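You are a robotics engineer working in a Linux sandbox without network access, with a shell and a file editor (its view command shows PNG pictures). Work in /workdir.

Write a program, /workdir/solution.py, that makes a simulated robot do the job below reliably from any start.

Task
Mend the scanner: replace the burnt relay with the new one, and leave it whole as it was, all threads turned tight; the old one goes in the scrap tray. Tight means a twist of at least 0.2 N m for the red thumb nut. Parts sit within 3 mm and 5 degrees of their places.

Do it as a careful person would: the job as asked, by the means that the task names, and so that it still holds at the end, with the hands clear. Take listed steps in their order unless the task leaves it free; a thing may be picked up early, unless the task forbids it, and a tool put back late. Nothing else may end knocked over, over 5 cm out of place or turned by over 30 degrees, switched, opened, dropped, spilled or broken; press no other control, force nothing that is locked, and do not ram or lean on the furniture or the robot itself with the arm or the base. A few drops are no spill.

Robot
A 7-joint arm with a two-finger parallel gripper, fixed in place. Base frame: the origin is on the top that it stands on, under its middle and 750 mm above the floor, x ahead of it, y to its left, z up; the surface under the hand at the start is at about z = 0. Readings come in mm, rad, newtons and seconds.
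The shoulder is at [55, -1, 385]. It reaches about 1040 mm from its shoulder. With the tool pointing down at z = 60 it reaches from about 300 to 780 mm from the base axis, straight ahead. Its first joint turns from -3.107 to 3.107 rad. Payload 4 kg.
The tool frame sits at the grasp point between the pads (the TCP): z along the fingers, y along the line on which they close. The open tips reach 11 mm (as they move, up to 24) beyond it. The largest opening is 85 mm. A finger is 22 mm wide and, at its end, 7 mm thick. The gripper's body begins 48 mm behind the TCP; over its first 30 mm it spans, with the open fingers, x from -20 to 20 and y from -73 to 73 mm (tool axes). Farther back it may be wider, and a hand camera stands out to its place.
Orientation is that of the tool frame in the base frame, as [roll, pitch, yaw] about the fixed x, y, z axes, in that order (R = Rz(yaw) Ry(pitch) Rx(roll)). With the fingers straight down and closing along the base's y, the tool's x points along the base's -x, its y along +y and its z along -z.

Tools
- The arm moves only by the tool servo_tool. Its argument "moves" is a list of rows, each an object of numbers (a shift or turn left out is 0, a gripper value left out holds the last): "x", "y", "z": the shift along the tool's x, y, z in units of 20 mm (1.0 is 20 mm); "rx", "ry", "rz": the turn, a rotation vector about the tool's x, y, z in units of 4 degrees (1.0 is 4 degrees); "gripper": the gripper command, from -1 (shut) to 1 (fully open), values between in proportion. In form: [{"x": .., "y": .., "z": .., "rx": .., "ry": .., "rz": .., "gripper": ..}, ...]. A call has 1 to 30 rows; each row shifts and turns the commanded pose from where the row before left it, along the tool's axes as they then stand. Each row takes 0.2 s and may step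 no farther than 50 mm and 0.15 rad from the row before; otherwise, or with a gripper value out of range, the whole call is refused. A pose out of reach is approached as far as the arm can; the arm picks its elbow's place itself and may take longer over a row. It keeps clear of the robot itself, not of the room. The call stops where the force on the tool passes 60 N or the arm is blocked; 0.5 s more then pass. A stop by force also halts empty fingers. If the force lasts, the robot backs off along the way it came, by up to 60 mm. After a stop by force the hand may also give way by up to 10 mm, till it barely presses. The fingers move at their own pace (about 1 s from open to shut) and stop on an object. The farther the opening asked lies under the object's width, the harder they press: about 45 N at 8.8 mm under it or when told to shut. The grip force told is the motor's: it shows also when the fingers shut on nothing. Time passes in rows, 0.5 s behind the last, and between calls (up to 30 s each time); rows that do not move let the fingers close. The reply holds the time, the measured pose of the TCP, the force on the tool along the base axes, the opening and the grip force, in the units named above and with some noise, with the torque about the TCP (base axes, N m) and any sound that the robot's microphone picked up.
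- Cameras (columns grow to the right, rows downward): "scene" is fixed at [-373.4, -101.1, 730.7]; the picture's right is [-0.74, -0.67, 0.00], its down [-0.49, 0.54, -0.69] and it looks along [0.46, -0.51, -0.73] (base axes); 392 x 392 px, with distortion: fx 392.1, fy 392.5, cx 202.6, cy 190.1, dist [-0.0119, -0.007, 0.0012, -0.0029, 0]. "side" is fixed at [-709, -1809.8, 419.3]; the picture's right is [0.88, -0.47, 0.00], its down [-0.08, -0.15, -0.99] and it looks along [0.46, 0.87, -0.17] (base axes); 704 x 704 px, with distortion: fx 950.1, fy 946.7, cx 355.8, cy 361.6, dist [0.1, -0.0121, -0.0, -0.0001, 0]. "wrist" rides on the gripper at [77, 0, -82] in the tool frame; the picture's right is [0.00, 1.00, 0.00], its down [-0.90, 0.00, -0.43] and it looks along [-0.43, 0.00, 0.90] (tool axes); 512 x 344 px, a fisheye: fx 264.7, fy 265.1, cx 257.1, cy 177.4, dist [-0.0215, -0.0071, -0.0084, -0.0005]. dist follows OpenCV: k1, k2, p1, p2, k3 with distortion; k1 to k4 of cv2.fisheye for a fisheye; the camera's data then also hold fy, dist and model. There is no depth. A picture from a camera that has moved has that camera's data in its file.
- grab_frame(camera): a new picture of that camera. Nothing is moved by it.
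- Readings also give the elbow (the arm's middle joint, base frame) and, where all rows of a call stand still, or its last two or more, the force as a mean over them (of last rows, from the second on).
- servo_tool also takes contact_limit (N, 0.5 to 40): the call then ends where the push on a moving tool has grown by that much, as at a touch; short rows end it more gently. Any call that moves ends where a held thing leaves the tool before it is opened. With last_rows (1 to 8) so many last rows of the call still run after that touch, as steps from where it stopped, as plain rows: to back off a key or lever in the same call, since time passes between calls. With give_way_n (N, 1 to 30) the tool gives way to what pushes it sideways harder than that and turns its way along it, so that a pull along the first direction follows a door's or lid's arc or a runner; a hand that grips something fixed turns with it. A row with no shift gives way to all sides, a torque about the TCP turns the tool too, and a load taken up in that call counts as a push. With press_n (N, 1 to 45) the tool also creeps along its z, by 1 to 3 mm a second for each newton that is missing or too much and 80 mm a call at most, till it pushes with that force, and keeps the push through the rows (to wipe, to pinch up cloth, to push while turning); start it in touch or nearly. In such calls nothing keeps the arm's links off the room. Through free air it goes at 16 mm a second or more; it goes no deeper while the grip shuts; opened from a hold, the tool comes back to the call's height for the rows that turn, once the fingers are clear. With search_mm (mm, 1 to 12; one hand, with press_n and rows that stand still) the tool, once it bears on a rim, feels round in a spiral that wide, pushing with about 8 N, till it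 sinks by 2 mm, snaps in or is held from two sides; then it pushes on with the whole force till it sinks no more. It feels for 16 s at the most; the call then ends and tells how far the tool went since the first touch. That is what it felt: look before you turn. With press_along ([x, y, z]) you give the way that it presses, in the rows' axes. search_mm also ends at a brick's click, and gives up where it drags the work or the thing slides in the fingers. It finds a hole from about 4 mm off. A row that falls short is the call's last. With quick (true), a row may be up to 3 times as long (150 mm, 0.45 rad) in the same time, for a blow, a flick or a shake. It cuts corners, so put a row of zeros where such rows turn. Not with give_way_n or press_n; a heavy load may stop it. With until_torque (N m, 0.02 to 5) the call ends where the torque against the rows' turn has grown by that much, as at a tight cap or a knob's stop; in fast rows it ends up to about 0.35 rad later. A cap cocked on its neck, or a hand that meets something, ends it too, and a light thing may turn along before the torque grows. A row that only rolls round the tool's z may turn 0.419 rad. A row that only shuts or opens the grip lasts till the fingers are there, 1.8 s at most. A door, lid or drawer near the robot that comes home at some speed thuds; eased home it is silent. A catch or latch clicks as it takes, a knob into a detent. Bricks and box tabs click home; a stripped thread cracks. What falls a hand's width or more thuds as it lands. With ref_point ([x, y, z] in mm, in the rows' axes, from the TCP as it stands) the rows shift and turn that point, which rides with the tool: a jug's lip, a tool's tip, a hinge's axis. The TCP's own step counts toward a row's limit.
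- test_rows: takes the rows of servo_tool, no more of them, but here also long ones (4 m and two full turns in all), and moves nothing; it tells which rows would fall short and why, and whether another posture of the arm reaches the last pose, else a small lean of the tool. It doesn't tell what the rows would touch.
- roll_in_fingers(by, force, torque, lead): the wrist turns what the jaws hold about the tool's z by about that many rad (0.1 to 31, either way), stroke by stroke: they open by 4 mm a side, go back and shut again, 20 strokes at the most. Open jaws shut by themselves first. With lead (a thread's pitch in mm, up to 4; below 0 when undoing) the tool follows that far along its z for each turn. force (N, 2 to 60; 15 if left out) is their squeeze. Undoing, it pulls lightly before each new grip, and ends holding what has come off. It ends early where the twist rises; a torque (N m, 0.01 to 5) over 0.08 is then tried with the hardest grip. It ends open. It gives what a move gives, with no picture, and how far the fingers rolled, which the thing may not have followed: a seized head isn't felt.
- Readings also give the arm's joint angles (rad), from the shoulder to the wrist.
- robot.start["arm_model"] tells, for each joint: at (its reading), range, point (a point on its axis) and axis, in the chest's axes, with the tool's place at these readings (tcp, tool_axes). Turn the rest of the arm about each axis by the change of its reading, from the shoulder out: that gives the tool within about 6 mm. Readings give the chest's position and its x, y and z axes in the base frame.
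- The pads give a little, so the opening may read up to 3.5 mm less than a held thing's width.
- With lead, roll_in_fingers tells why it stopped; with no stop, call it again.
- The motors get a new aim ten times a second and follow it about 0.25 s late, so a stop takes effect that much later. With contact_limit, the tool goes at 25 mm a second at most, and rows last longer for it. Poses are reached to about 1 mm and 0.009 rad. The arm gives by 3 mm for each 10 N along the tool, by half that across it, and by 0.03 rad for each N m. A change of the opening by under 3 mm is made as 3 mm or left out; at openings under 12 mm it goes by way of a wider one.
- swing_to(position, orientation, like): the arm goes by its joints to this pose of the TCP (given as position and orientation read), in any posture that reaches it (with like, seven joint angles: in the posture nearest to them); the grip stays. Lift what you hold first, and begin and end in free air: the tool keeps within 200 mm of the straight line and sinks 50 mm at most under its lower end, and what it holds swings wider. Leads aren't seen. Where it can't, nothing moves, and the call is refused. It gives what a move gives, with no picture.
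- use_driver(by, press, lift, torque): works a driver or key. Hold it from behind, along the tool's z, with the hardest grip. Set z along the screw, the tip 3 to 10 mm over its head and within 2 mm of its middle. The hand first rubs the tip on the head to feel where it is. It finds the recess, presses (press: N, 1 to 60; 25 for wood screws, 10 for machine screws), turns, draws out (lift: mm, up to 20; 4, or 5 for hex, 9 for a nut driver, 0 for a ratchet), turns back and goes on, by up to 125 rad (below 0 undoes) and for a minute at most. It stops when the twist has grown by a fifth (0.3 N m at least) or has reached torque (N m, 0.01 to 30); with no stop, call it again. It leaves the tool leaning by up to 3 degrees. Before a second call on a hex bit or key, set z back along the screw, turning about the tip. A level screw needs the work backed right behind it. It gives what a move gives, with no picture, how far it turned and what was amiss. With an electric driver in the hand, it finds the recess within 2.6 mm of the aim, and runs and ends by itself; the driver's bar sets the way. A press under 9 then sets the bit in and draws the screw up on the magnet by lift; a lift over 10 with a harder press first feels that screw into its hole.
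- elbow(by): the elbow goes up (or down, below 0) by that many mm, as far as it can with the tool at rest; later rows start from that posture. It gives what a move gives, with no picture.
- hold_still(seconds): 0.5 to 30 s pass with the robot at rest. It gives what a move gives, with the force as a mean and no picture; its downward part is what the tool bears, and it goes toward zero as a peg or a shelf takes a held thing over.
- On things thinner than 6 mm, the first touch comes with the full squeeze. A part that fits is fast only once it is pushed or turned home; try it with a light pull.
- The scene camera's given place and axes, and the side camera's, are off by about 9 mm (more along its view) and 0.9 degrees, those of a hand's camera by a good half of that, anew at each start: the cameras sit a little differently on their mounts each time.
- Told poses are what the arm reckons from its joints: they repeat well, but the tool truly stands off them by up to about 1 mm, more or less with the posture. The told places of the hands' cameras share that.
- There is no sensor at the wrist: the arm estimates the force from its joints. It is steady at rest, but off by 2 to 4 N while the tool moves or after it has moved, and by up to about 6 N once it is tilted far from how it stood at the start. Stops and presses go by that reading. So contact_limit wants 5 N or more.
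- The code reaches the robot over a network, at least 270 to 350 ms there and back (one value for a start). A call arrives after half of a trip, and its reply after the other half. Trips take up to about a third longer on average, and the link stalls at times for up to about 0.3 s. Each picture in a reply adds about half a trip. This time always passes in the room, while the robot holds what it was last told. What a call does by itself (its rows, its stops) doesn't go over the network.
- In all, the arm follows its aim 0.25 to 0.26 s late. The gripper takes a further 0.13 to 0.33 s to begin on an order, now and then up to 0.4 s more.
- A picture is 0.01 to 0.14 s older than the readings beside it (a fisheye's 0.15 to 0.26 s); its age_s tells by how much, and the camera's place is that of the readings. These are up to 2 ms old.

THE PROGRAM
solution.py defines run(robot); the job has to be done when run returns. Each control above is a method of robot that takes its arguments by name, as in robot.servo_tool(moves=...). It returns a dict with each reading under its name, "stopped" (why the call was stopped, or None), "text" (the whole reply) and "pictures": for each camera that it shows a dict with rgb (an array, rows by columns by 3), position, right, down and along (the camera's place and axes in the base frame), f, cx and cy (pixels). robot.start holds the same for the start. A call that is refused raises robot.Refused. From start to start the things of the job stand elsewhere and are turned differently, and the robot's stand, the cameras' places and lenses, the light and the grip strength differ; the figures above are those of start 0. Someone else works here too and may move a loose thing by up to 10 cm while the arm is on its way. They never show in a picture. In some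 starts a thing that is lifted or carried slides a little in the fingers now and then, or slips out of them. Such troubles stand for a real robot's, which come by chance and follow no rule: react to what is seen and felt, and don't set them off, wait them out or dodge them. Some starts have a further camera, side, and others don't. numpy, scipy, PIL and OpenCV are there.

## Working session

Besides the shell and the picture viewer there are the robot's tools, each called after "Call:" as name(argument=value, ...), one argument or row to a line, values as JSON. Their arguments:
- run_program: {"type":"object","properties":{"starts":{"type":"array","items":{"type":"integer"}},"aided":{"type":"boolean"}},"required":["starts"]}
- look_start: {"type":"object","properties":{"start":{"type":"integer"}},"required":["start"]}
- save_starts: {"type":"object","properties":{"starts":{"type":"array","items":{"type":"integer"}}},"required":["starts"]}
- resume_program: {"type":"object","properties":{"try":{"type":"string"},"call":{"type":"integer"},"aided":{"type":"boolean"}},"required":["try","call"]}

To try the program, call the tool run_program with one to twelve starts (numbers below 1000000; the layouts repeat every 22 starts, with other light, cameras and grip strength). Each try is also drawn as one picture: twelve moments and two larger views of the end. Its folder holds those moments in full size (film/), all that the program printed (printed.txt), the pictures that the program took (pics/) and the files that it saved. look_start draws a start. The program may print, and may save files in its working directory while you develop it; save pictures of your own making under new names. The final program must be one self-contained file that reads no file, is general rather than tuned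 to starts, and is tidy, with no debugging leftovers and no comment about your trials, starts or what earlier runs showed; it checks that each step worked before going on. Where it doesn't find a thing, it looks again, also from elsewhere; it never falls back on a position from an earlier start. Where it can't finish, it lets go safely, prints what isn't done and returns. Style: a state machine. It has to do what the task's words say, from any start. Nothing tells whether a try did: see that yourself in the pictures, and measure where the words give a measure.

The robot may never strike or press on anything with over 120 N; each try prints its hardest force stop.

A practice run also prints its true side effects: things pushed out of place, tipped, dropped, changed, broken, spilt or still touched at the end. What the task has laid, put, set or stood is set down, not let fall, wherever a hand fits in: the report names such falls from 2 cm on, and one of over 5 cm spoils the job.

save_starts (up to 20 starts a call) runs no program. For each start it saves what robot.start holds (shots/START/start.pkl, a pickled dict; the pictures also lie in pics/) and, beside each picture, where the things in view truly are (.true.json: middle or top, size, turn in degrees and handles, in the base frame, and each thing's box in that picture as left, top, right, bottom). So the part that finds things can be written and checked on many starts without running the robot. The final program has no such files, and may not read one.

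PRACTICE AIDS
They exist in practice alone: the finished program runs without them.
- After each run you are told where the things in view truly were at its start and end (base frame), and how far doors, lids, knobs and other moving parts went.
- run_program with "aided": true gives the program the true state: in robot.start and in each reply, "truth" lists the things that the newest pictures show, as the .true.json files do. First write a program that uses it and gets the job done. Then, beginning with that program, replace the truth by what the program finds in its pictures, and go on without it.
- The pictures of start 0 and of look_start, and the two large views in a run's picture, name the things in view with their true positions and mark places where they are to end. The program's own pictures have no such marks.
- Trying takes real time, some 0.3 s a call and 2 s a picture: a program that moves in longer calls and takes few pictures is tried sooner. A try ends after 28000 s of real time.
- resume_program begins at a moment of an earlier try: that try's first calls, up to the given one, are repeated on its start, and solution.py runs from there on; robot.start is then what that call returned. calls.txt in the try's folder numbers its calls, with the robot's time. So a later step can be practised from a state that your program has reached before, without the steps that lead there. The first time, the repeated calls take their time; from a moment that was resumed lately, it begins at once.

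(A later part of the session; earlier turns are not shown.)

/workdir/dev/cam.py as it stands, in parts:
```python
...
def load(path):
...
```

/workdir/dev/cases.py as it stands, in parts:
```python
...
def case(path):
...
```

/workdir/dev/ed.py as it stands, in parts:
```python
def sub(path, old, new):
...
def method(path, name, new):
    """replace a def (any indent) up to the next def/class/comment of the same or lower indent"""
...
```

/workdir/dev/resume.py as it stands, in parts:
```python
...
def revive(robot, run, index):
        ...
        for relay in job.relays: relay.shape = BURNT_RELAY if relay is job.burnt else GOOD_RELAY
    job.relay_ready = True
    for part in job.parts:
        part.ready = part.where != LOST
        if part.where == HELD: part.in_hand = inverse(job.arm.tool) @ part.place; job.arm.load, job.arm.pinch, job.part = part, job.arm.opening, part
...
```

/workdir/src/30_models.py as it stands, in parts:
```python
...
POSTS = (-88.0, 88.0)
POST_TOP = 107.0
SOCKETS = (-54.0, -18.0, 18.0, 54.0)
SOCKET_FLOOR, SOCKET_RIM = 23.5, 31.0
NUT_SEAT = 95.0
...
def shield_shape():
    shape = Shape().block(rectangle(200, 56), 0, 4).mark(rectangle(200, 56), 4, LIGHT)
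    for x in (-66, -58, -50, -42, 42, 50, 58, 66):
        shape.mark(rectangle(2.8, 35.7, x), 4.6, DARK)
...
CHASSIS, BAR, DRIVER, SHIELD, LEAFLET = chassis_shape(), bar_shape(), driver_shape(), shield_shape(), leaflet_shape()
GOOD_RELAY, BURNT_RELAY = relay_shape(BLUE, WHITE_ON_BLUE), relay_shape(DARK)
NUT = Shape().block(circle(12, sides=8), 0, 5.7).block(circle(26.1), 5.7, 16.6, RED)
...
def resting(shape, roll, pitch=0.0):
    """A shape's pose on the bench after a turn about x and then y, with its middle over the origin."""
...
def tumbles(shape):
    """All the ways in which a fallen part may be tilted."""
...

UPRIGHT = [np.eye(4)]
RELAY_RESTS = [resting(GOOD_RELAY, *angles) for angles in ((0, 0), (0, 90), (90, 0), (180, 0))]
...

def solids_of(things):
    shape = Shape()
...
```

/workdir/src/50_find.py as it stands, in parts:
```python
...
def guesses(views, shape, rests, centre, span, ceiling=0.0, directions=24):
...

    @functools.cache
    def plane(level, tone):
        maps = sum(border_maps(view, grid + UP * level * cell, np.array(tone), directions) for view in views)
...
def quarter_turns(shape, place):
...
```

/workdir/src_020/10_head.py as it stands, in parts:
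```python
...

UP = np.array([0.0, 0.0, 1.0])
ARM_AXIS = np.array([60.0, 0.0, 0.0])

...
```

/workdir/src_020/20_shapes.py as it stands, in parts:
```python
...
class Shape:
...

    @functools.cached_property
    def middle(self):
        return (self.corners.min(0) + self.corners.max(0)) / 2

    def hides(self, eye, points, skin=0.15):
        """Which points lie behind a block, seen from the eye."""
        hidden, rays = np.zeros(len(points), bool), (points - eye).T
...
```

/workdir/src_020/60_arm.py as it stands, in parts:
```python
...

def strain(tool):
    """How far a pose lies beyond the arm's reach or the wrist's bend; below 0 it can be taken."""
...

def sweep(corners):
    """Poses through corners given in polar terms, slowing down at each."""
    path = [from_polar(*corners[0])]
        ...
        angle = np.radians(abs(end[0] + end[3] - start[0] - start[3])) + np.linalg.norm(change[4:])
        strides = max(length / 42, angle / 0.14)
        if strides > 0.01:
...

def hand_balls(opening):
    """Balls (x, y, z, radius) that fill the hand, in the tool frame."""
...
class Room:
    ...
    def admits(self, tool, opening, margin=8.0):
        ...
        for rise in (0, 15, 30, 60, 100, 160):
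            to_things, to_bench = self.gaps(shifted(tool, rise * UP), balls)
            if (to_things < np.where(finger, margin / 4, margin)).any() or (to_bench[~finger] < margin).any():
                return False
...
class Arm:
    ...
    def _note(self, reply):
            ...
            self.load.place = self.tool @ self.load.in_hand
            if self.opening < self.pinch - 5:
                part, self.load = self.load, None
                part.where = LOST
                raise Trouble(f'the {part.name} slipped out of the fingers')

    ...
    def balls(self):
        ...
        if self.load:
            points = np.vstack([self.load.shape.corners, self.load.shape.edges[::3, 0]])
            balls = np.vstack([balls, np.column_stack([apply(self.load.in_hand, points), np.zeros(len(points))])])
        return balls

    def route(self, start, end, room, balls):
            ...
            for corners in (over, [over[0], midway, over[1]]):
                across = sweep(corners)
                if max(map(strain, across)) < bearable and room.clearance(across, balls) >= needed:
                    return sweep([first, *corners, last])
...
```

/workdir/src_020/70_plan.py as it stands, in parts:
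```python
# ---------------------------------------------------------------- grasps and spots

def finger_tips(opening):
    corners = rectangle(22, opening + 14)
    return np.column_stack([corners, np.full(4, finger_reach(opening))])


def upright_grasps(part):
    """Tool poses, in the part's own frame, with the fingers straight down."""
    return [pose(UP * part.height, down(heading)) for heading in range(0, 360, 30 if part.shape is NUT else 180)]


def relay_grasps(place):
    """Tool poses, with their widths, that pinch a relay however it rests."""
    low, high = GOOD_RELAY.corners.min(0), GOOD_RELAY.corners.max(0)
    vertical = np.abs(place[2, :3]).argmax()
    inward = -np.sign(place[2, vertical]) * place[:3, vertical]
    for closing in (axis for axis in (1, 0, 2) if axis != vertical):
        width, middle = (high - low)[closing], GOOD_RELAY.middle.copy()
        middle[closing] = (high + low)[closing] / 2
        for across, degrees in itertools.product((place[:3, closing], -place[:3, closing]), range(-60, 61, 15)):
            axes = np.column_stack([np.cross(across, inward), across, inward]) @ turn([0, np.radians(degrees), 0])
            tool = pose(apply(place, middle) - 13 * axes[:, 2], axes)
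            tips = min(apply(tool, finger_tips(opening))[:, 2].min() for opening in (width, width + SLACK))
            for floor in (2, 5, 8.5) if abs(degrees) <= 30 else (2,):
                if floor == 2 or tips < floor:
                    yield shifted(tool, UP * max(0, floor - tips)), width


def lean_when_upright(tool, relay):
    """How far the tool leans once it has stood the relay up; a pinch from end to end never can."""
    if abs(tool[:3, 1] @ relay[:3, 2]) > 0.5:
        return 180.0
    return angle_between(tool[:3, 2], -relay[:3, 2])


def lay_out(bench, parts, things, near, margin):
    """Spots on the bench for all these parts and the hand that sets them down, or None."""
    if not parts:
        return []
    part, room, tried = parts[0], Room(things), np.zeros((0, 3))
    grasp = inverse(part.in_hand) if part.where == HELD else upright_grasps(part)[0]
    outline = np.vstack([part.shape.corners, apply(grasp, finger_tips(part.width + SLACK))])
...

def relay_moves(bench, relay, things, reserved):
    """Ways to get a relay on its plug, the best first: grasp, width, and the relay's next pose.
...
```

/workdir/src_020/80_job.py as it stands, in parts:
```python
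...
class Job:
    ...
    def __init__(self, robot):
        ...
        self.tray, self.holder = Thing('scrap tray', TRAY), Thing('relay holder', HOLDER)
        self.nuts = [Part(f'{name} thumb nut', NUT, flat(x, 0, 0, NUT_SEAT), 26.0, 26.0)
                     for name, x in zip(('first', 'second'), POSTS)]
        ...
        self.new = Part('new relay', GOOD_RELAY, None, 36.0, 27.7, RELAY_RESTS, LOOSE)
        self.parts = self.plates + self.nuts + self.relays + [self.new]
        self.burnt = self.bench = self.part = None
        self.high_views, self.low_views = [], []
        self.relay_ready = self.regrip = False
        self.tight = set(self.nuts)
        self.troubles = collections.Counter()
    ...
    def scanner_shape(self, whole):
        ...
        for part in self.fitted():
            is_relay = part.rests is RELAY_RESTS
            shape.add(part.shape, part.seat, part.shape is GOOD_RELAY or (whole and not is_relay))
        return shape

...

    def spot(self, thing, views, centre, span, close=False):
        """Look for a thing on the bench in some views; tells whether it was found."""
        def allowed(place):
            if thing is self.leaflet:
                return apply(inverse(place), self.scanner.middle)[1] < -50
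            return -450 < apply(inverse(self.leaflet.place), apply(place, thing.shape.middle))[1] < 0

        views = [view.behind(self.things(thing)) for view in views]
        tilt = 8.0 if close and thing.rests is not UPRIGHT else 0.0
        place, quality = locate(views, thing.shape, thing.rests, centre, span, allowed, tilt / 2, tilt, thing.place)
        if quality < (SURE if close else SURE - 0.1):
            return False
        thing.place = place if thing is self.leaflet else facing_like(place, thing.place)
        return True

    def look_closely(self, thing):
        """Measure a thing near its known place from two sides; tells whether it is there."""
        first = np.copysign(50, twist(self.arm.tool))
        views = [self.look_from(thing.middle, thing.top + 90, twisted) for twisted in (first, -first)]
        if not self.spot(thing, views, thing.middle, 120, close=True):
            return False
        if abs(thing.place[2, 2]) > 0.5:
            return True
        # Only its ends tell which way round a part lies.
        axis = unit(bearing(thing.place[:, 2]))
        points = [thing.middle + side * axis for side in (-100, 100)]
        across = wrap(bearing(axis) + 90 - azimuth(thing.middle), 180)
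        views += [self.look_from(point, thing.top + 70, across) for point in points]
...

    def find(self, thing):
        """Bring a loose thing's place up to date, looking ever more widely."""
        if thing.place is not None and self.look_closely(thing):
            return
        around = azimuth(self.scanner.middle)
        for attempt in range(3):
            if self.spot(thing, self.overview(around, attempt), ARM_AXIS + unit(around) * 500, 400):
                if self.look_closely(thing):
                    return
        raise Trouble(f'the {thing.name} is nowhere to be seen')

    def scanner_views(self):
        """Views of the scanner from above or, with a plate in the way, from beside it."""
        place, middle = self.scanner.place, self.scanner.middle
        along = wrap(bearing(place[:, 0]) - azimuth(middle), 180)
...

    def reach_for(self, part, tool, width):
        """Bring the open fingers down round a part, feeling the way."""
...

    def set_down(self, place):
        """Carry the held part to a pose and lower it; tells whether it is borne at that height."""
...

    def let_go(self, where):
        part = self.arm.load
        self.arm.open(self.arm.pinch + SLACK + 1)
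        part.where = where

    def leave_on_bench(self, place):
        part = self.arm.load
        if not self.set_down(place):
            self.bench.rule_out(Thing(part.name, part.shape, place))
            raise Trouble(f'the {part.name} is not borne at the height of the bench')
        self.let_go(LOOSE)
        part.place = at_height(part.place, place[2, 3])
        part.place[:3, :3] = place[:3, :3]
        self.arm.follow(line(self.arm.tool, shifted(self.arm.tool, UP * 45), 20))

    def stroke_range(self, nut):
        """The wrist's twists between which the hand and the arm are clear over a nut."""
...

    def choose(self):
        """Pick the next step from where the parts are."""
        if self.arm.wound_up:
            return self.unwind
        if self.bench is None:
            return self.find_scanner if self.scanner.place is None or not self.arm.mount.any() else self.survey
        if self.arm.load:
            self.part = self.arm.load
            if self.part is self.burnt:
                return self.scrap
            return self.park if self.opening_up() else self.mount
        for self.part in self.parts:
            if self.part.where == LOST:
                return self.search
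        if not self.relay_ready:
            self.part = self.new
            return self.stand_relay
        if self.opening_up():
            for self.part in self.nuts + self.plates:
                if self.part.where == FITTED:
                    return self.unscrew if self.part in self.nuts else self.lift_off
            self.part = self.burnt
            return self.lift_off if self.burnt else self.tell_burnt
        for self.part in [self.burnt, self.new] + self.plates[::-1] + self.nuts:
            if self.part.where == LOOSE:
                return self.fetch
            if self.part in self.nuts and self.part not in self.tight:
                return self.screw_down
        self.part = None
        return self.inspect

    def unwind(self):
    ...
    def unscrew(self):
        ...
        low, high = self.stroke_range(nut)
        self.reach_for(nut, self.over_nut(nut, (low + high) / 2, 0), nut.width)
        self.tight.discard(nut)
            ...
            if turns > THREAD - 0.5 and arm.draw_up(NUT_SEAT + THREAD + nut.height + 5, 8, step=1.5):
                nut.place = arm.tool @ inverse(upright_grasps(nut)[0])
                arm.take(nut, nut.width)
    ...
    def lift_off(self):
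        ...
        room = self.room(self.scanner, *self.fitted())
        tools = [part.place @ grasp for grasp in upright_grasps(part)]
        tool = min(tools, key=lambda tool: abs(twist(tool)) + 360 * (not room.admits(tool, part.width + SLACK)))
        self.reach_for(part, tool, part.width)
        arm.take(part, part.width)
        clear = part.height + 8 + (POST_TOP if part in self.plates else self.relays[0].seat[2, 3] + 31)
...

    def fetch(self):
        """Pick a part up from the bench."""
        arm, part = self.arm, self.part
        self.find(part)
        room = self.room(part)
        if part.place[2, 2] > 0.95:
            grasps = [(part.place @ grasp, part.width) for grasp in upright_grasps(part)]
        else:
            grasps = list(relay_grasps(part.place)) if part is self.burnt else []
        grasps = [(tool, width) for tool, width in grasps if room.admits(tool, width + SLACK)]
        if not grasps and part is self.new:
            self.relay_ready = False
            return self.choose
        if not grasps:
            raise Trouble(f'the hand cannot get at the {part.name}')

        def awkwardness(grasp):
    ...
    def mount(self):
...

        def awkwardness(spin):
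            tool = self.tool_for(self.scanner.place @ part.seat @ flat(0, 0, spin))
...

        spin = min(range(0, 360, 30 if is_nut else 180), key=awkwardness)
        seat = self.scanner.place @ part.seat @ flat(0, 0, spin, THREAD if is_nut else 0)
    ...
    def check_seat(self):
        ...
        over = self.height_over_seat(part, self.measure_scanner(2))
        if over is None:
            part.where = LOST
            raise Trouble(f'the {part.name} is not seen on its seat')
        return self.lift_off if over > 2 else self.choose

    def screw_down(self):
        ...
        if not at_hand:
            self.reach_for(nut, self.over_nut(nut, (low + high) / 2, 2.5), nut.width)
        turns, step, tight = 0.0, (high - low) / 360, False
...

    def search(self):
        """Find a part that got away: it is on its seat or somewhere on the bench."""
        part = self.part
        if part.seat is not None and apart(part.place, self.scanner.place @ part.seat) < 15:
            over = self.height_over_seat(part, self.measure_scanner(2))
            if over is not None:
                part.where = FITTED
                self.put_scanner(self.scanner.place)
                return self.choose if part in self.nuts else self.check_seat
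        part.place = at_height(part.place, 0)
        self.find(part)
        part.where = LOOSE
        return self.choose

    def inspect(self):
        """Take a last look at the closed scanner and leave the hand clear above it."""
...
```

```bash
cd /workdir && cat > /tmp/e3.py <<'EOF'
exec(open('/workdir/dev/ed.py').read())
import re
# ---------- head
sub('10_head.py', '''UP = np.array([0.0, 0.0, 1.0])
''', '''ALONG, ACROSS, UP = np.eye(3)
''')
# ---------- models
sub('30_models.py', '''    shape = Shape().block(rectangle(200, 56), 0, 4).mark(rectangle(200, 56), 4, LIGHT)
''', '''    outline = rectangle(200, 56)
    shape = Shape().block(outline, 0, 4).mark(outline, 4, LIGHT).mark(outline, 0, LIGHT, facing=-1)
''')
s = open('/workdir/src/30_models.py').read()
s = s[:s.index('UPRIGHT = [np.eye(4)]')] + '''def ladder(shape, *rungs):
    return [[resting(shape, *np.atleast_1d(angles)) for angles in rung] for rung in rungs]


# A hold is a pair of faces to pinch: its middle, its axis and width, and how far the finger tips pass the middle.
Hold = collections.namedtuple('Hold', 'middle axis width depth')

# A kind of part: the TCP's height and the width when it is taken upright, the turns that leave it the same,
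# its other holds, and its ladder.  Each rung of the ladder is a way of resting on the bench, upright first,
# followed by the tilts from which the part falls into that rest.
Kind = collections.namedtuple('Kind', 'height width spins holds ladder')


def plate_holds(width, thickness):
    holds = [Hold((x, 0, thickness / 2), ACROSS, width, thickness / 2 + 5) for x in (0, -30, 30)]
    return holds + [Hold((0, side * (width / 2 - 8), thickness / 2), UP, thickness, 5) for side in (-1, 1)]


RELAY_KIND = Kind(36.0, 27.7, (0, 180),
                  [Hold((0, 0, 19), ACROSS, 27.8, 10), Hold((0, 0, 19), ALONG, 15.9, 10), Hold((0, 0, 15.5), UP, 31, 10)],
                  ladder(GOOD_RELAY, [0], [(0, 90)], [90], [180]))
NUT_KIND = Kind(26.0, 26.0, range(0, 360, 30),
                [Hold((0, 0, 11), unit(spin), 26, 7) for spin in range(0, 180, 30)] + [Hold((0, 0, 8.3), UP, 16.6, 4)],
                ladder(NUT, [0], [39, 55], [90], [180]))
BAR_KIND = Kind(25.7, 22.0, (0, 180),
                [Hold((x, 0, 5), axis, width, depth) for x in (0, -30, 30, -60, 60)
                 for axis, width, depth in ((ACROSS, 22, 3), (UP, 10, 0))],
                ladder(BAR, [0, 30, 45], [90, 120, 135], [180]))
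DRIVER_KIND = Kind(28.0, 21.6, (0, 180), [Hold((0, 0, 10), ACROSS, 21.6, 5)] + plate_holds(54, 1.7),
                   ladder(DRIVER, [0, 30, 45], [136], [180]))
SHIELD_KIND = Kind(29.5, 11.5, (0, 180), [Hold((0, 0, 12), ACROSS, 11.5, 5)] + plate_holds(56, 4),
                   ladder(SHIELD, [0, 30, 45], [145], [180]))

UPRIGHT = [np.eye(4)]
FITTED, LOOSE, HELD, SCRAPPED, LOST = 'fitted', 'loose', 'held', 'scrapped', 'lost'


class Thing:
    """Something on the bench; its place is None while it is not known."""

    def __init__(self, name, shape, place=None):
        self.name, self.shape, self.place = name, shape, place
        self.rests, self.askew = UPRIGHT, False

    @property
    def middle(self):
        return apply(self.place, self.shape.middle)

    @property
    def top(self):
        return apply(self.place, self.shape.corners)[:, 2].max()

    @property
    def bottom(self):
        return apply(self.place, self.shape.corners)[:, 2].min()


class Part(Thing):
    """A part of the scanner with its seat there; it is askew until it is known to be upright and in reach."""

    def __init__(self, name, shape, kind, seat):
        super().__init__(name, shape)
        self.kind, self.height, self.width = kind, kind.height, kind.width
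        self.rests = [rung[0] for rung in kind.ladder]
        self.seat, self.in_hand = seat, None
        self.where, self.askew = (LOOSE, True) if seat is None else (FITTED, False)


''' + s[s.index('def solids_of'):]
open('/workdir/src/30_models.py', 'w').write(s)
sub('20_shapes.py', '''    def hides(self''', '''    @functools.cached_property
    def balls(self):
        """Points on the shape, as balls without size."""
        return np.pad(np.vstack([self.corners, self.edges[::3, 0]]), ((0, 0), (0, 1)))

    def hides(self''')
# ---------- find
method('50_find.py', 'locate', '''
def locate(views, shape, rests, centre, span, allowed=lambda place: True, slack=0.0, ceiling=0.0, hunch=None):
    """The pose of a shape that the views confirm best, and how well they do; slack frees its height and tilt."""
    def plausible(place):
        return any(view.shows(apply(place, shape.middle)) for view in views) and allowed(place)

    def evidence(found):
        place, quality = found
        return allowed(place) * quality ** 2 * sum(len(Borders(view, shape, place, 2).points) for view in views)

    def best_of(places):
        reaches = (8, 6, 4, 3, 2, 2)
        return max((fit(views, shape, place, [10, 10, slack, slack, slack, 10], reaches=reaches) for place in places),
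                   key=evidence)

    votes = filter(plausible, guesses(views, shape, rests, centre, span, ceiling))
    likeliest = list(itertools.islice(votes, 60 if ceiling else 8)) + ([] if hunch is None else [hunch])
    if not likeliest:
        return None, 0.0
    place, quality = best_of(quarter_turns(shape, best_of(likeliest)[0]))
    return place, quality * allowed(place)
''')
sub('50_find.py', 'slack=0.0, ceiling=0.0, hunch=None):\n    """The pose of a shape that the views confirm best, and how well they do; slack frees its height and tilt."""',
    'rise=0.0, tilt=0.0, ceiling=0.0,\n           hunch=None):\n    """The pose of a shape that the views confirm best, and how well they do."""')
sub('50_find.py', '''        reaches = (8, 6, 4, 3, 2, 2)
        return max((fit(views, shape, place, [10, 10, slack, slack, slack, 10], reaches=reaches) for place in places),
                   key=evidence)
''', '''        play, reaches = [10, 10, rise, tilt, tilt, 10], (8, 6, 4, 3, 2, 2)
        return max((fit(views, shape, place, play, reaches=reaches) for place in places), key=evidence)
''')
# ---------- arm
sub('60_arm.py', '''def strain(tool):''', '''def way_out(tool):
    """The steepest way up that runs along the pads."""
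    way = UP - tool[2, 1] * tool[:3, 1]
    return way / np.linalg.norm(way)


def backed(tool, distance):
    return shifted(tool, way_out(tool) * distance)


def strain(tool):''')
sub('60_arm.py', '''            to_things, to_bench = self.gaps(shifted(tool, rise * UP), balls)
''', '''            to_things, to_bench = self.gaps(shifted(backed(tool, min(rise, 50)), max(rise - 50, 0) * UP), balls)
''')
sub('60_arm.py', '''def hand_balls(opening):''', '''@functools.cache
def hand_balls(opening):''')
sub('60_arm.py', '''            if self.opening < self.pinch - 5:
                part, self.load = self.load, None
                part.where = LOST
''', '''            if self.opening < self.pinch - 5 or 'left the tool' in (reply['stopped'] or ''):
                part, self.load = self.load, None
                part.where = LOST
''')
sub('60_arm.py', '''            points = np.vstack([self.load.shape.corners, self.load.shape.edges[::3, 0]])
            balls = np.vstack([balls, np.column_stack([apply(self.load.in_hand, points), np.zeros(len(points))])])
''', '''            points = apply(self.load.in_hand, self.load.shape.balls[:, :3])
            balls = np.vstack([balls, np.pad(points, ((0, 0), (0, 1)))])
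''')
# ---------- plan
s = open('/workdir/src/70_plan.py').read()
lay = s[s.index('def lay_out'):s.index('def relay_moves')]
open('/workdir/src/70_plan.py', 'w').write('''# ---------------------------------------------------------------- grasps and spots

MOST_LEAN = 62.0

# The tool's pose in a part's own frame, the part's width there, and the opening with which the fingers come and go.
Grasp = collections.namedtuple('Grasp', 'tool width opening')


def finger_tips(opening):
    corners = rectangle(22, opening + 14)
    return np.column_stack([corners, np.full(4, finger_reach(opening))])


def lowest_tip(tool, opening):
    return apply(tool, finger_tips(opening))[:, 2].min()


def upright_grasps(part):
    """The grasps with the fingers straight down on an upright part."""
    return [Grasp(pose(UP * part.height, down(spin)), part.width, part.width + SLACK) for spin in part.kind.spins]


def pinches(part, place, slack=SLACK):
    """The grasps that take a part however it lies, with the finger tips a little over what it lies on."""
    bottom = apply(place, part.shape.corners)[:, 2].min()
    for hold, side, degrees in itertools.product(part.kind.holds, (1, -1), range(-60, 61, 15)):
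        across = side * place[:3, :3] @ hold.axis
        if abs(across[2]) > np.sin(np.radians(MOST_LEAN)):
            continue
        along = np.cross(UP, across) / np.linalg.norm(across[:2])
        axes = np.column_stack([along, across, np.cross(along, across)]) @ turn([0, np.radians(degrees), 0])
        tool = pose(apply(place, hold.middle) - (finger_reach(hold.width) - hold.depth) * axes[:, 2], axes)
        tips = min(lowest_tip(tool, opening) for opening in (hold.width, hold.width + slack)) - bottom
        for rise in {max(0, floor - tips) for floor in ((2, 5, 8.5) if abs(degrees) <= 30 else (2,))}:
            if rise < hold.depth + 5 and lean(tool) < MOST_LEAN:
                yield Grasp(inverse(place) @ backed(tool, rise), hold.width, hold.width + slack)


def releases(part, grasp, rung):
    """The poses over a spot in which a grasp can let a part go so that it rests on a rung, each with its cost."""
    for tilted, spin in itertools.product(rung, part.kind.spins):
        place = tilted @ flat(0, 0, spin)
        tool = place @ grasp.tool
        if lean(tool) < MOST_LEAN:
            bulk = hand_balls(grasp.opening)[hand_balls(grasp.opening)[:, 3] > 5]
            drop = max(0, 1 - lowest_tip(tool, grasp.width), 9 - (apply(tool, bulk[:, :3])[:, 2] - bulk[:, 3]).min())
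            if drop < 10:
                tilt = angle_between(tilted[2, :3], rung[0][2, :3])
                yield lean(tool) + 0.3 * tilt + 3 * drop, shifted(place, UP * drop)


def awkwardness(part, place, grasp):
    """Leaning, shallow, wide, tight and off-centre grasps are the worse ones."""
    tips = apply(grasp.tool, UP * finger_reach(grasp.width))
    return (0.6 * lean(place @ grasp.tool) + (place @ grasp.tool)[2, 3] + 0.5 * abs(tips[0] - part.shape.middle[0])
            + 0.5 * grasp.width + 5 * (grasp.width + SLACK - grasp.opening))


def transfers(part, place, grasps, rungs):
    """Pairs of a grasp and a release that bring a part from a pose to one of the rungs, the best first."""
    found = [(cost + awkwardness(part, place, grasp), grasp, release)
             for grasp in grasps for rung in rungs for cost, release in releases(part, grasp, rung)]
    return [(grasp, release) for _, grasp, release in sorted(found, key=lambda transfer: transfer[0])]


''' + lay.replace('upright_grasps(part)[0]', 'upright_grasps(part)[0].tool') + '''def moves(bench, part, grasps, things, reserved):
    """Ways to get a part upright, the best first: a grasp, and the pose in which the part is let go.

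    Where no grasp sets it upright at once, it is laid where the next one takes it up the ladder.
    """
    room, rungs = Room(things), part.kind.ladder
    for rank, rung in enumerate(rungs):
        if rank:
            others, onward = things, [grasp for grasp, _ in transfers(part, rung[0], pinches(part, rung[0]), rungs[:rank])]
        else:
            others, onward = things + reserved, upright_grasps(part)
        later = Room(others)

        def leads_on(spot):
            tools = ((spot @ rung[0] @ grasp.tool, grasp.opening) for grasp in onward[:6])
            return any(abs(twist(tool)) < 100 and later.admits(tool, opening, 10) for tool, opening in tools)

        for grasp, release in transfers(part, part.place, grasps, [rung])[:16]:
            put = release @ grasp.tool
            outline = np.vstack([apply(place, part.shape.corners) for place in (release, rung[0])]) * [1, 1, 0]
            spots = bench.spots(outline, others, 14, stride=6)
            twists = wrap(spots[:, 2] + bearing(put[:, 1]) + 90 - bearing((spots - ARM_AXIS).T))
            costs = (np.abs(radius(spots) - 500) + 0.3 * np.linalg.norm(spots[:, :2] - part.middle[:2], axis=1)
                     + np.abs(twists - twist(part.place @ grasp.tool) / 2))
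            likeliest = (flat(*spot) for spot in spots[np.argsort(costs)][:2500])
            good = (spot for spot in likeliest if room.admits(spot @ put, grasp.opening) and leads_on(spot))
            yield from ((grasp, spot @ release) for spot in itertools.islice(good, 0, 20, 5))

''')
EOF
python /tmp/e3.py && tail -3 src/60_arm.py | cat -A | tail -3; head -3 src/80_job.py
```

```text
        return 'rose to the torque' in self.reply['text']$
$
$
# ---------------------------------------------------------------- the job

SURE = 0.55         # share of a shape's borders that a picture has to confirm
```

```bash
cd /workdir && cat > /tmp/e4.py <<'EOF'
exec(open('/workdir/dev/ed.py').read())
J='80_job.py'
sub('70_plan.py', '''    for rank, rung in enumerate(rungs):
        if rank:
            others, onward = things, [grasp for grasp, _ in transfers(part, rung[0], pinches(part, rung[0]), rungs[:rank])]
        else:
            others, onward = things + reserved, upright_grasps(part)
        later = Room(others)
''', '''    for rank, others in [(0, things + reserved)] + [(rank, things) for rank in range(len(rungs))]:
        rung, later, onward = rungs[rank], Room(others), upright_grasps(part)
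        if rank:
            onward = [grasp for grasp, _ in transfers(part, rung[0], pinches(part, rung[0]), rungs[:rank])]
''')
sub('60_arm.py', '''                across = sweep(corners)
                if max''', '''                across = sweep(corners, 0.33)
                if max''')
sub('60_arm.py', '''def sweep(corners):
    """Poses through corners given in polar terms, slowing down at each."""''', '''def sweep(corners, pace=1.0):
    """Poses through corners given in polar terms, slowing down at each."""''')
sub('60_arm.py', 'strides = max(length / 42, angle / 0.14)', 'strides = max(length / 42, angle / 0.14) / pace')
sub('30_models.py', 'self.rests, self.askew = UPRIGHT, False', 'self.rests, self.where, self.askew = UPRIGHT, LOOSE, False')
s = open('/workdir/src/'+J).read()
a, b = s.index("        self.nuts = [Part("), s.index("        self.parts = self.plates")
s = s[:a] + '''        self.nuts = [Part(f'{name} thumb nut', NUT, NUT_KIND, flat(x, 0, 0, NUT_SEAT))
                     for name, x in zip(('first', 'second'), POSTS)]
        self.plates = [Part('shield plate', SHIELD, SHIELD_KIND, flat(0, 0, 0, 91)),
                       Part('driver board', DRIVER, DRIVER_KIND, flat(0, 0, 0, 71)),
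                       Part('hold-down bar', BAR, BAR_KIND, flat(0, 0, 0, 55))]
        self.relays = [Part('relay', BURNT_RELAY, RELAY_KIND, flat(x, 0, 0, SOCKET_FLOOR)) for x in SOCKETS]
        self.new = Part('new relay', GOOD_RELAY, RELAY_KIND, None)
''' + s[b:]
open('/workdir/src/'+J, 'w').write(s)
sub(J, '''        self.high_views, self.low_views = [], []
        self.relay_ready = self.regrip = False
''', '''        self.high_views, self.low_views, self.regrip = [], [], False
''')
sub(J, '''            is_relay = part.rests is RELAY_RESTS
            shape.add(part.shape, part.seat, part.shape is GOOD_RELAY or (whole and not is_relay))
''', '''            shape.add(part.shape, part.seat, part.shape is GOOD_RELAY or (whole and part.kind is not RELAY_KIND))
''')
method(J, 'spot', '''
    def spot(self, thing, views, centre, span, close=False):
        """Look for a thing in some views; tells whether it was found."""
        others = self.things(thing)
        views, room = [view.behind(others) for view in views], Room(others)

        def allowed(place):
            if thing is self.leaflet:
                return apply(inverse(place), self.scanner.middle)[1] < -50
            before_leaflet = -apply(inverse(self.leaflet.place), apply(place, thing.shape.middle))[1]
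            return 0 < before_leaflet < 450 and room.clearance([place], thing.shape.balls) > -6

        if close and thing.askew:
            place, quality = locate(views, thing.shape, tumbles(thing.shape), centre, span, allowed, 10, 10, 112, thing.place)
        else:
            place, quality = locate(views, thing.shape, thing.rests, centre, span, allowed, hunch=thing.place)
        if quality < (SURE if close else SURE - 0.1):
            return False
        if thing.shape is NUT:
            place = place @ flat(0, 0, bearing(place[2]) + 90)
        elif thing is not self.leaflet:
            place = facing_like(place, thing.place)
        thing.place = place
        if thing.askew and thing.bottom < 3.5:
            thing.place = shifted(place, -UP * thing.bottom)
        return True
''')
method(J, 'look_closely', '''
    def look_closely(self, thing, point):
        """Measure a thing near a point from two sides or, if it may be askew, from four; tells whether it is there."""
        height = 170 if thing.where == LOST else thing.top + 90
        if thing.askew:
            twists = np.copysign(1, twist(self.arm.tool)) * np.array([135, 45, -45, -135])
            views = [self.look_from(point + 60 * unit(azimuth(point) + twisted), height, twisted) for twisted in twists]
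        else:
            first = np.copysign(50, twist(self.arm.tool))
            views = [self.look_from(point, height, twisted) for twisted in (first, -first)]
        return self.spot(thing, views, point, 130, close=True)
''')
method(J, 'find', '''
    def find(self, thing):
        """Bring a loose thing's place up to date, looking ever more widely."""
        if thing.place is not None and self.look_closely(thing, thing.middle):
            return
        around = azimuth(self.scanner.middle)
        for attempt, along in enumerate((0, -90, 90)):
            spotted = self.spot(thing, self.overview(around, attempt), ARM_AXIS + unit(around) * 500, 400)
            if spotted and self.look_closely(thing, thing.middle):
                return
            if thing.where == LOST and self.look_closely(thing, apply(self.scanner.place, along * ALONG)):
                return
        raise Trouble(f'the {thing.name} is nowhere to be seen')
''')
method(J, 'reach_for', '''
    def reach_for(self, part, tool, opening):
        """Bring the open fingers down round a part, feeling the way."""
        arm = self.arm
        self.travel(backed(tool, 50))
        arm.open(opening)
        self.make_sure_of(self.scanner if part.where == FITTED else part)
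        if arm.lower(backed(tool, 4)) > 3:
            raise Trouble(f'the fingers did not get down round the {part.name}')
        arm.steer(tool, 0.7)
        if part.where == LOOSE and part is not self.burnt:
            self.make_sure_of(part)

    def pick_up(self, part, grasp):
        """Take a loose part and lift it clear of what it lay on."""
        arm = self.arm
        self.reach_for(part, part.place @ grasp.tool, grasp.opening)
        arm.take(part, grasp.width)
        on_scanner = part.top > 35 and apart(part.place, self.scanner.place) < 200
        if not arm.draw_up(arm.height + (POST_TOP + 8 - part.bottom if on_scanner else 15), 15):
            self.let_go(LOST)
            raise Trouble(f'the {part.name} is caught on something')

    def straight_grasps(self, part):
        """The grasps from straight above that the hand has room for, if a part stands upright on the bench."""
        if part.place[2, 2] < 0.99 or part.bottom > 1:
            return []
        room = self.room(part)
        return [grasp for grasp in upright_grasps(part) if room.admits(part.place @ grasp.tool, grasp.opening)]

    def plan_move(self, part, grasps):
        """The best grasp and release on a part's way to upright that the arm can follow."""
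        arm, room, reserved = self.arm, self.room(part), self.spots_for(self.to_come_off(), part)
        for grasp, goal in itertools.islice(moves(self.bench, part, grasps, self.things(part), reserved), 80):
            take, put, balls = part.place @ grasp.tool, goal @ grasp.tool, hand_balls(grasp.opening)
            ways = [[arm.tool]] if arm.load else [arm.route(arm.tool, backed(take, 50), room, balls), [take]]
            ways += [arm.route(shifted(take, UP * 45), shifted(put, UP * 45), room, balls), [put]]
            if None not in ways and arm.can_follow(sum(ways, [])):
                return grasp, goal
        raise Trouble(f'no way to set the {part.name} upright')
''')
method(J, 'set_down', '''
    def set_down(self, place, borne=True):
        """Carry the held part to a pose and lower it; tells whether it got there and, if it should be, is borne."""
        arm = self.arm
        self.travel(shifted(self.tool_for(place), UP * 45))
        doubt = 4 if arm.load is not self.burnt and self.measure_in_hand() else 9
        return -doubt - 3 < arm.lower(self.tool_for(place), 5, beyond=(doubt + 5) * borne) < doubt
''')
method(J, 'let_go', '''
    def let_go(self, where):
        arm, part = self.arm, self.arm.load
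        opening = arm.pinch + SLACK + 1
        dip = -lowest_tip(arm.tool, opening)
        if dip > 1:
            arm.follow(line(arm.tool, shifted(arm.tool, UP * dip), 10))
        arm.open(opening)
        part.where = where
''')
method(J, 'leave_on_bench', '''
    def leave_on_bench(self, place):
        arm, part = self.arm, self.arm.load
        laid = Thing(part.name, part.shape, place)
        if not self.set_down(place, laid.bottom < 1):
            self.bench.rule_out(laid)
            raise Trouble(f'the {part.name} is not borne at the height of the bench')
        self.let_go(LOOSE)
        part.place = pose((*part.place[:2, 3], place[2, 3]), place[:3, :3])
        arm.follow(line(arm.tool, backed(arm.tool, 45), 20))
''')
method(J, 'choose', '''
    def choose(self):
        """Pick the next step from where the parts are."""
        if self.bench is None:
            return self.find_scanner if self.scanner.place is None or not self.arm.mount.any() else self.survey
        if self.arm.load:
            self.part = self.arm.load
            if self.part is self.burnt:
                return self.scrap
            return self.lay_down if self.part.askew else self.park if self.opening_up() else self.mount
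        if self.arm.wound_up:
            return self.unwind
        for self.part in sorted(self.parts, key=lambda part: part.where != LOST):
            if self.part.where == LOST:
                return self.search
            if self.part.where == LOOSE and self.part.askew:
                return self.set_right
        if self.opening_up():
            for self.part in self.nuts + self.plates:
                if self.part.where == FITTED:
                    return self.unscrew if self.part in self.nuts else self.lift_off
            self.part = self.burnt
            return self.lift_off if self.burnt else self.tell_burnt
        for self.part in [self.new] + self.plates[::-1] + self.nuts:
            if self.part.where == LOOSE:
                return self.fetch
            if self.part in self.nuts and self.part not in self.tight:
                return self.screw_down
        self.part = None
        return self.inspect
''')
method(J, 'stand_relay', '''
    def set_right(self):
        """See whether a part stands upright where it can be taken from above, and take it up if not."""
        part = self.part
        self.find(part)
        if part is not self.burnt and self.straight_grasps(part):
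            part.askew = False
            return self.choose
        room = self.room()
        grasps = [grasp for slack in (SLACK, SLACK / 2) for grasp in pinches(part, part.place, slack)
                  if room.admits(part.place @ grasp.tool, grasp.opening)]
        if not grasps:
            raise Trouble(f'the hand cannot get at the {part.name}')
        if part is self.burnt:
            self.pick_up(part, min(grasps, key=lambda grasp: awkwardness(part, part.place, grasp)))
        else:
            self.pick_up(part, self.plan_move(part, grasps)[0])
        return self.choose

    def lay_down(self):
        """Set the held part on the bench, as nearly upright as its grasp allows."""
        arm, part = self.arm, self.arm.load
        _, goal = self.plan_move(part, [Grasp(inverse(part.in_hand), arm.pinch, arm.pinch + SLACK)])
        self.leave_on_bench(goal)
        return self.choose
''')
sub(J, '''self.reach_for(nut, self.over_nut(nut, (low + high) / 2, 0), nut.width)''', '''self.reach_for(nut, self.over_nut(nut, (low + high) / 2, 0), nut.width + SLACK)''')
sub(J, '''self.reach_for(nut, self.over_nut(nut, (low + high) / 2, 2.5), nut.width)''', '''self.reach_for(nut, self.over_nut(nut, (low + high) / 2, 2.5), nut.width + SLACK)''')
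sub(J, 'inverse(upright_grasps(nut)[0])', 'inverse(upright_grasps(nut)[0].tool)')
sub(J, '''tools = [part.place @ grasp for grasp in upright_grasps(part)]''', '''tools = [part.place @ grasp.tool for grasp in upright_grasps(part)]''')
sub(J, '''        self.reach_for(part, tool, part.width)
''', '''        self.reach_for(part, tool, part.width + SLACK)
''')
method(J, 'fetch', '''
    def fetch(self):
        """Pick a part up from the bench to mount it."""
        part = self.part
        grasps = self.straight_grasps(part) if self.look_closely(part, part.middle) else []
        if not grasps:
            part.askew = True
            return self.set_right

        def wrist_turn(grasp):
            seated = abs(twist(self.scanner.place @ part.seat @ grasp.tool))
            return abs(twist(part.place @ grasp.tool)) + 2 * seated * (part in self.plates)

        self.pick_up(part, min(grasps, key=wrist_turn))
        return self.choose
''')
sub(J, '''        def awkwardness(spin):''', '''        def wrist_turn(spin):''')
sub(J, 'spin = min(range(0, 360, 30 if is_nut else 180), key=awkwardness)', 'spin = min(part.kind.spins, key=wrist_turn)')
sub(J, '''        if over is None:
            part.where = LOST
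            raise Trouble(f'the {part.name} is not seen on its seat')
        return self.lift_off if over > 2 else self.choose
''', '''        if over is None or over > 2:
            part.where = LOST
            raise Trouble(f'the {part.name} is not seen on its seat')
        return self.choose
''')
method(J, 'search', '''
    def search(self):
        """Find a part that got away; a nut may have stayed on its post and the burnt relay may lie in the tray."""
        part = self.part
        part.askew = True
        self.find(part)
        part.where = LOOSE
        if part in self.nuts and apart(part.place, self.scanner.place @ part.seat) < 3 and part.bottom > NUT_SEAT - 4:
            part.where, part.askew = FITTED, False
            self.put_scanner(self.scanner.place)
        elif part is self.burnt and self.tray.place is not None and part.bottom < 10:
            if (np.abs(apply(inverse(self.tray.place), part.middle)[:2]) < 47).all():
                part.where = SCRAPPED
        return self.choose
''')
sub('50_find.py', '''    place, quality = best_of(quarter_turns''', '''    place, quality = best_of(quarter_turns''')
# trace / resume
s = open('/workdir/dev/resume.py').read()
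s = s.replace("    job.relay_ready = True\n", "").replace("part.ready = part.where != LOST", "part.askew = part.where == LOST")
open('/workdir/dev/resume.py', 'w').write(s)
EOF
python /tmp/e4.py && ./build.sh && cat > /tmp/t.py <<'EOF'
exec(open('/workdir/dev/cases.py').read())
import time
class R:
    start=pickle.load(open('/workdir/shots/19/start.pkl','rb')); Refused=KeyError
def job_for(c):
    job=Job(R); job.arm.mount=c['mount']; known=list(c['things'])
    for thing in [job.stand, job.wall, job.scanner, job.leaflet, job.tray, job.holder] + job.parts:
        if known and (known[0][0] == thing.name or (known[0][0] == 'burnt relay' and thing in job.relays)):
            name, thing.place, where = known.pop(0); thing.where=where or LOOSE
        elif thing in job.parts: thing.where=LOST
    part=[p for p in job.parts if p.name==c['part']][0]; part.place=c['last']; part.askew=True
    return job,part
ims=[]
for p in sorted(glob.glob('/workdir/runs/02[134]_*/case_*.pkl'))[int(sys.argv[1])::2]:
    c=case(p); job,part=job_for(c); t=time.time()
    ok=job.spot(part,c['views'],part.middle,130,True)
    q=fit([v.behind(job.things(part)) for v in c['views']],part.shape,part.place,[0,0,3,0,0,0])[1]
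    print(c['tag'],c['part'],ok,f'q{q:.2f} {time.time()-t:.0f}s',part.middle,part.place[2,:3],f'bottom {part.bottom:.1f}',flush=True)
    pickle.dump(part.place,open(p[:-4]+'.found','wb'))
EOF
(OMP_NUM_THREADS=1 python /tmp/t.py 0 > /tmp/a.txt 2>&1 & OMP_NUM_THREADS=1 python /tmp/t.py 1 > /tmp/b.txt 2>&1; wait); cat /tmp/a.txt /tmp/b.txt | sort
```

```text
1876 solution.py
021_0 hold-down bar True q0.93 41s [ 655.23 -174.87   11.4 ] [-0.  1. -0.] bottom 0.0
021_1 driver board True q0.91 45s [ 283.17 -226.3    12.51] [-0.   -0.08  1.  ] bottom 0.0
021_2 shield plate True q0.93 37s [ 443.   -215.29    9.97] [-0. -0.  1.] bottom 0.0
021_3 first thumb nut True q0.90 20s [579.35 -44.2    9.04] [ 0.   -0.06 -1.  ] bottom 0.0
021_4 second thumb nut True q0.87 19s [ 374.31 -116.78   55.75] [-0.   -0.77 -0.64] bottom 40.4
023_0 hold-down bar True q0.95 37s [401.77 -15.81   8.26] [0. 0. 1.] bottom -0.0
023_1 first thumb nut True q0.92 19s [526.38 -26.91   8.44] [ 0.   -0.02  1.  ] bottom 0.0
023_2 second thumb nut True q0.84 20s [ 430.63 -341.5    13.07] [ 0. -1. -0.] bottom 0.0
023_3 shield plate True q0.85 38s [ 401.48 -161.91   47.38] [ 0.31 -0.26  0.91] bottom 0.0
024_0 hold-down bar True q0.82 38s [ 367.41 -317.69   14.65] [ 0.06 -0.05  1.  ] bottom 0.0
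024_1 first thumb nut True q0.82 21s [460.9  -28.29   8.39] [ 0.   -0.02  1.  ] bottom -0.0
024_3 driver board True q0.86 41s [ 377.34 -213.37   25.  ] [-0.14  0.02  0.99] bottom 0.0
```

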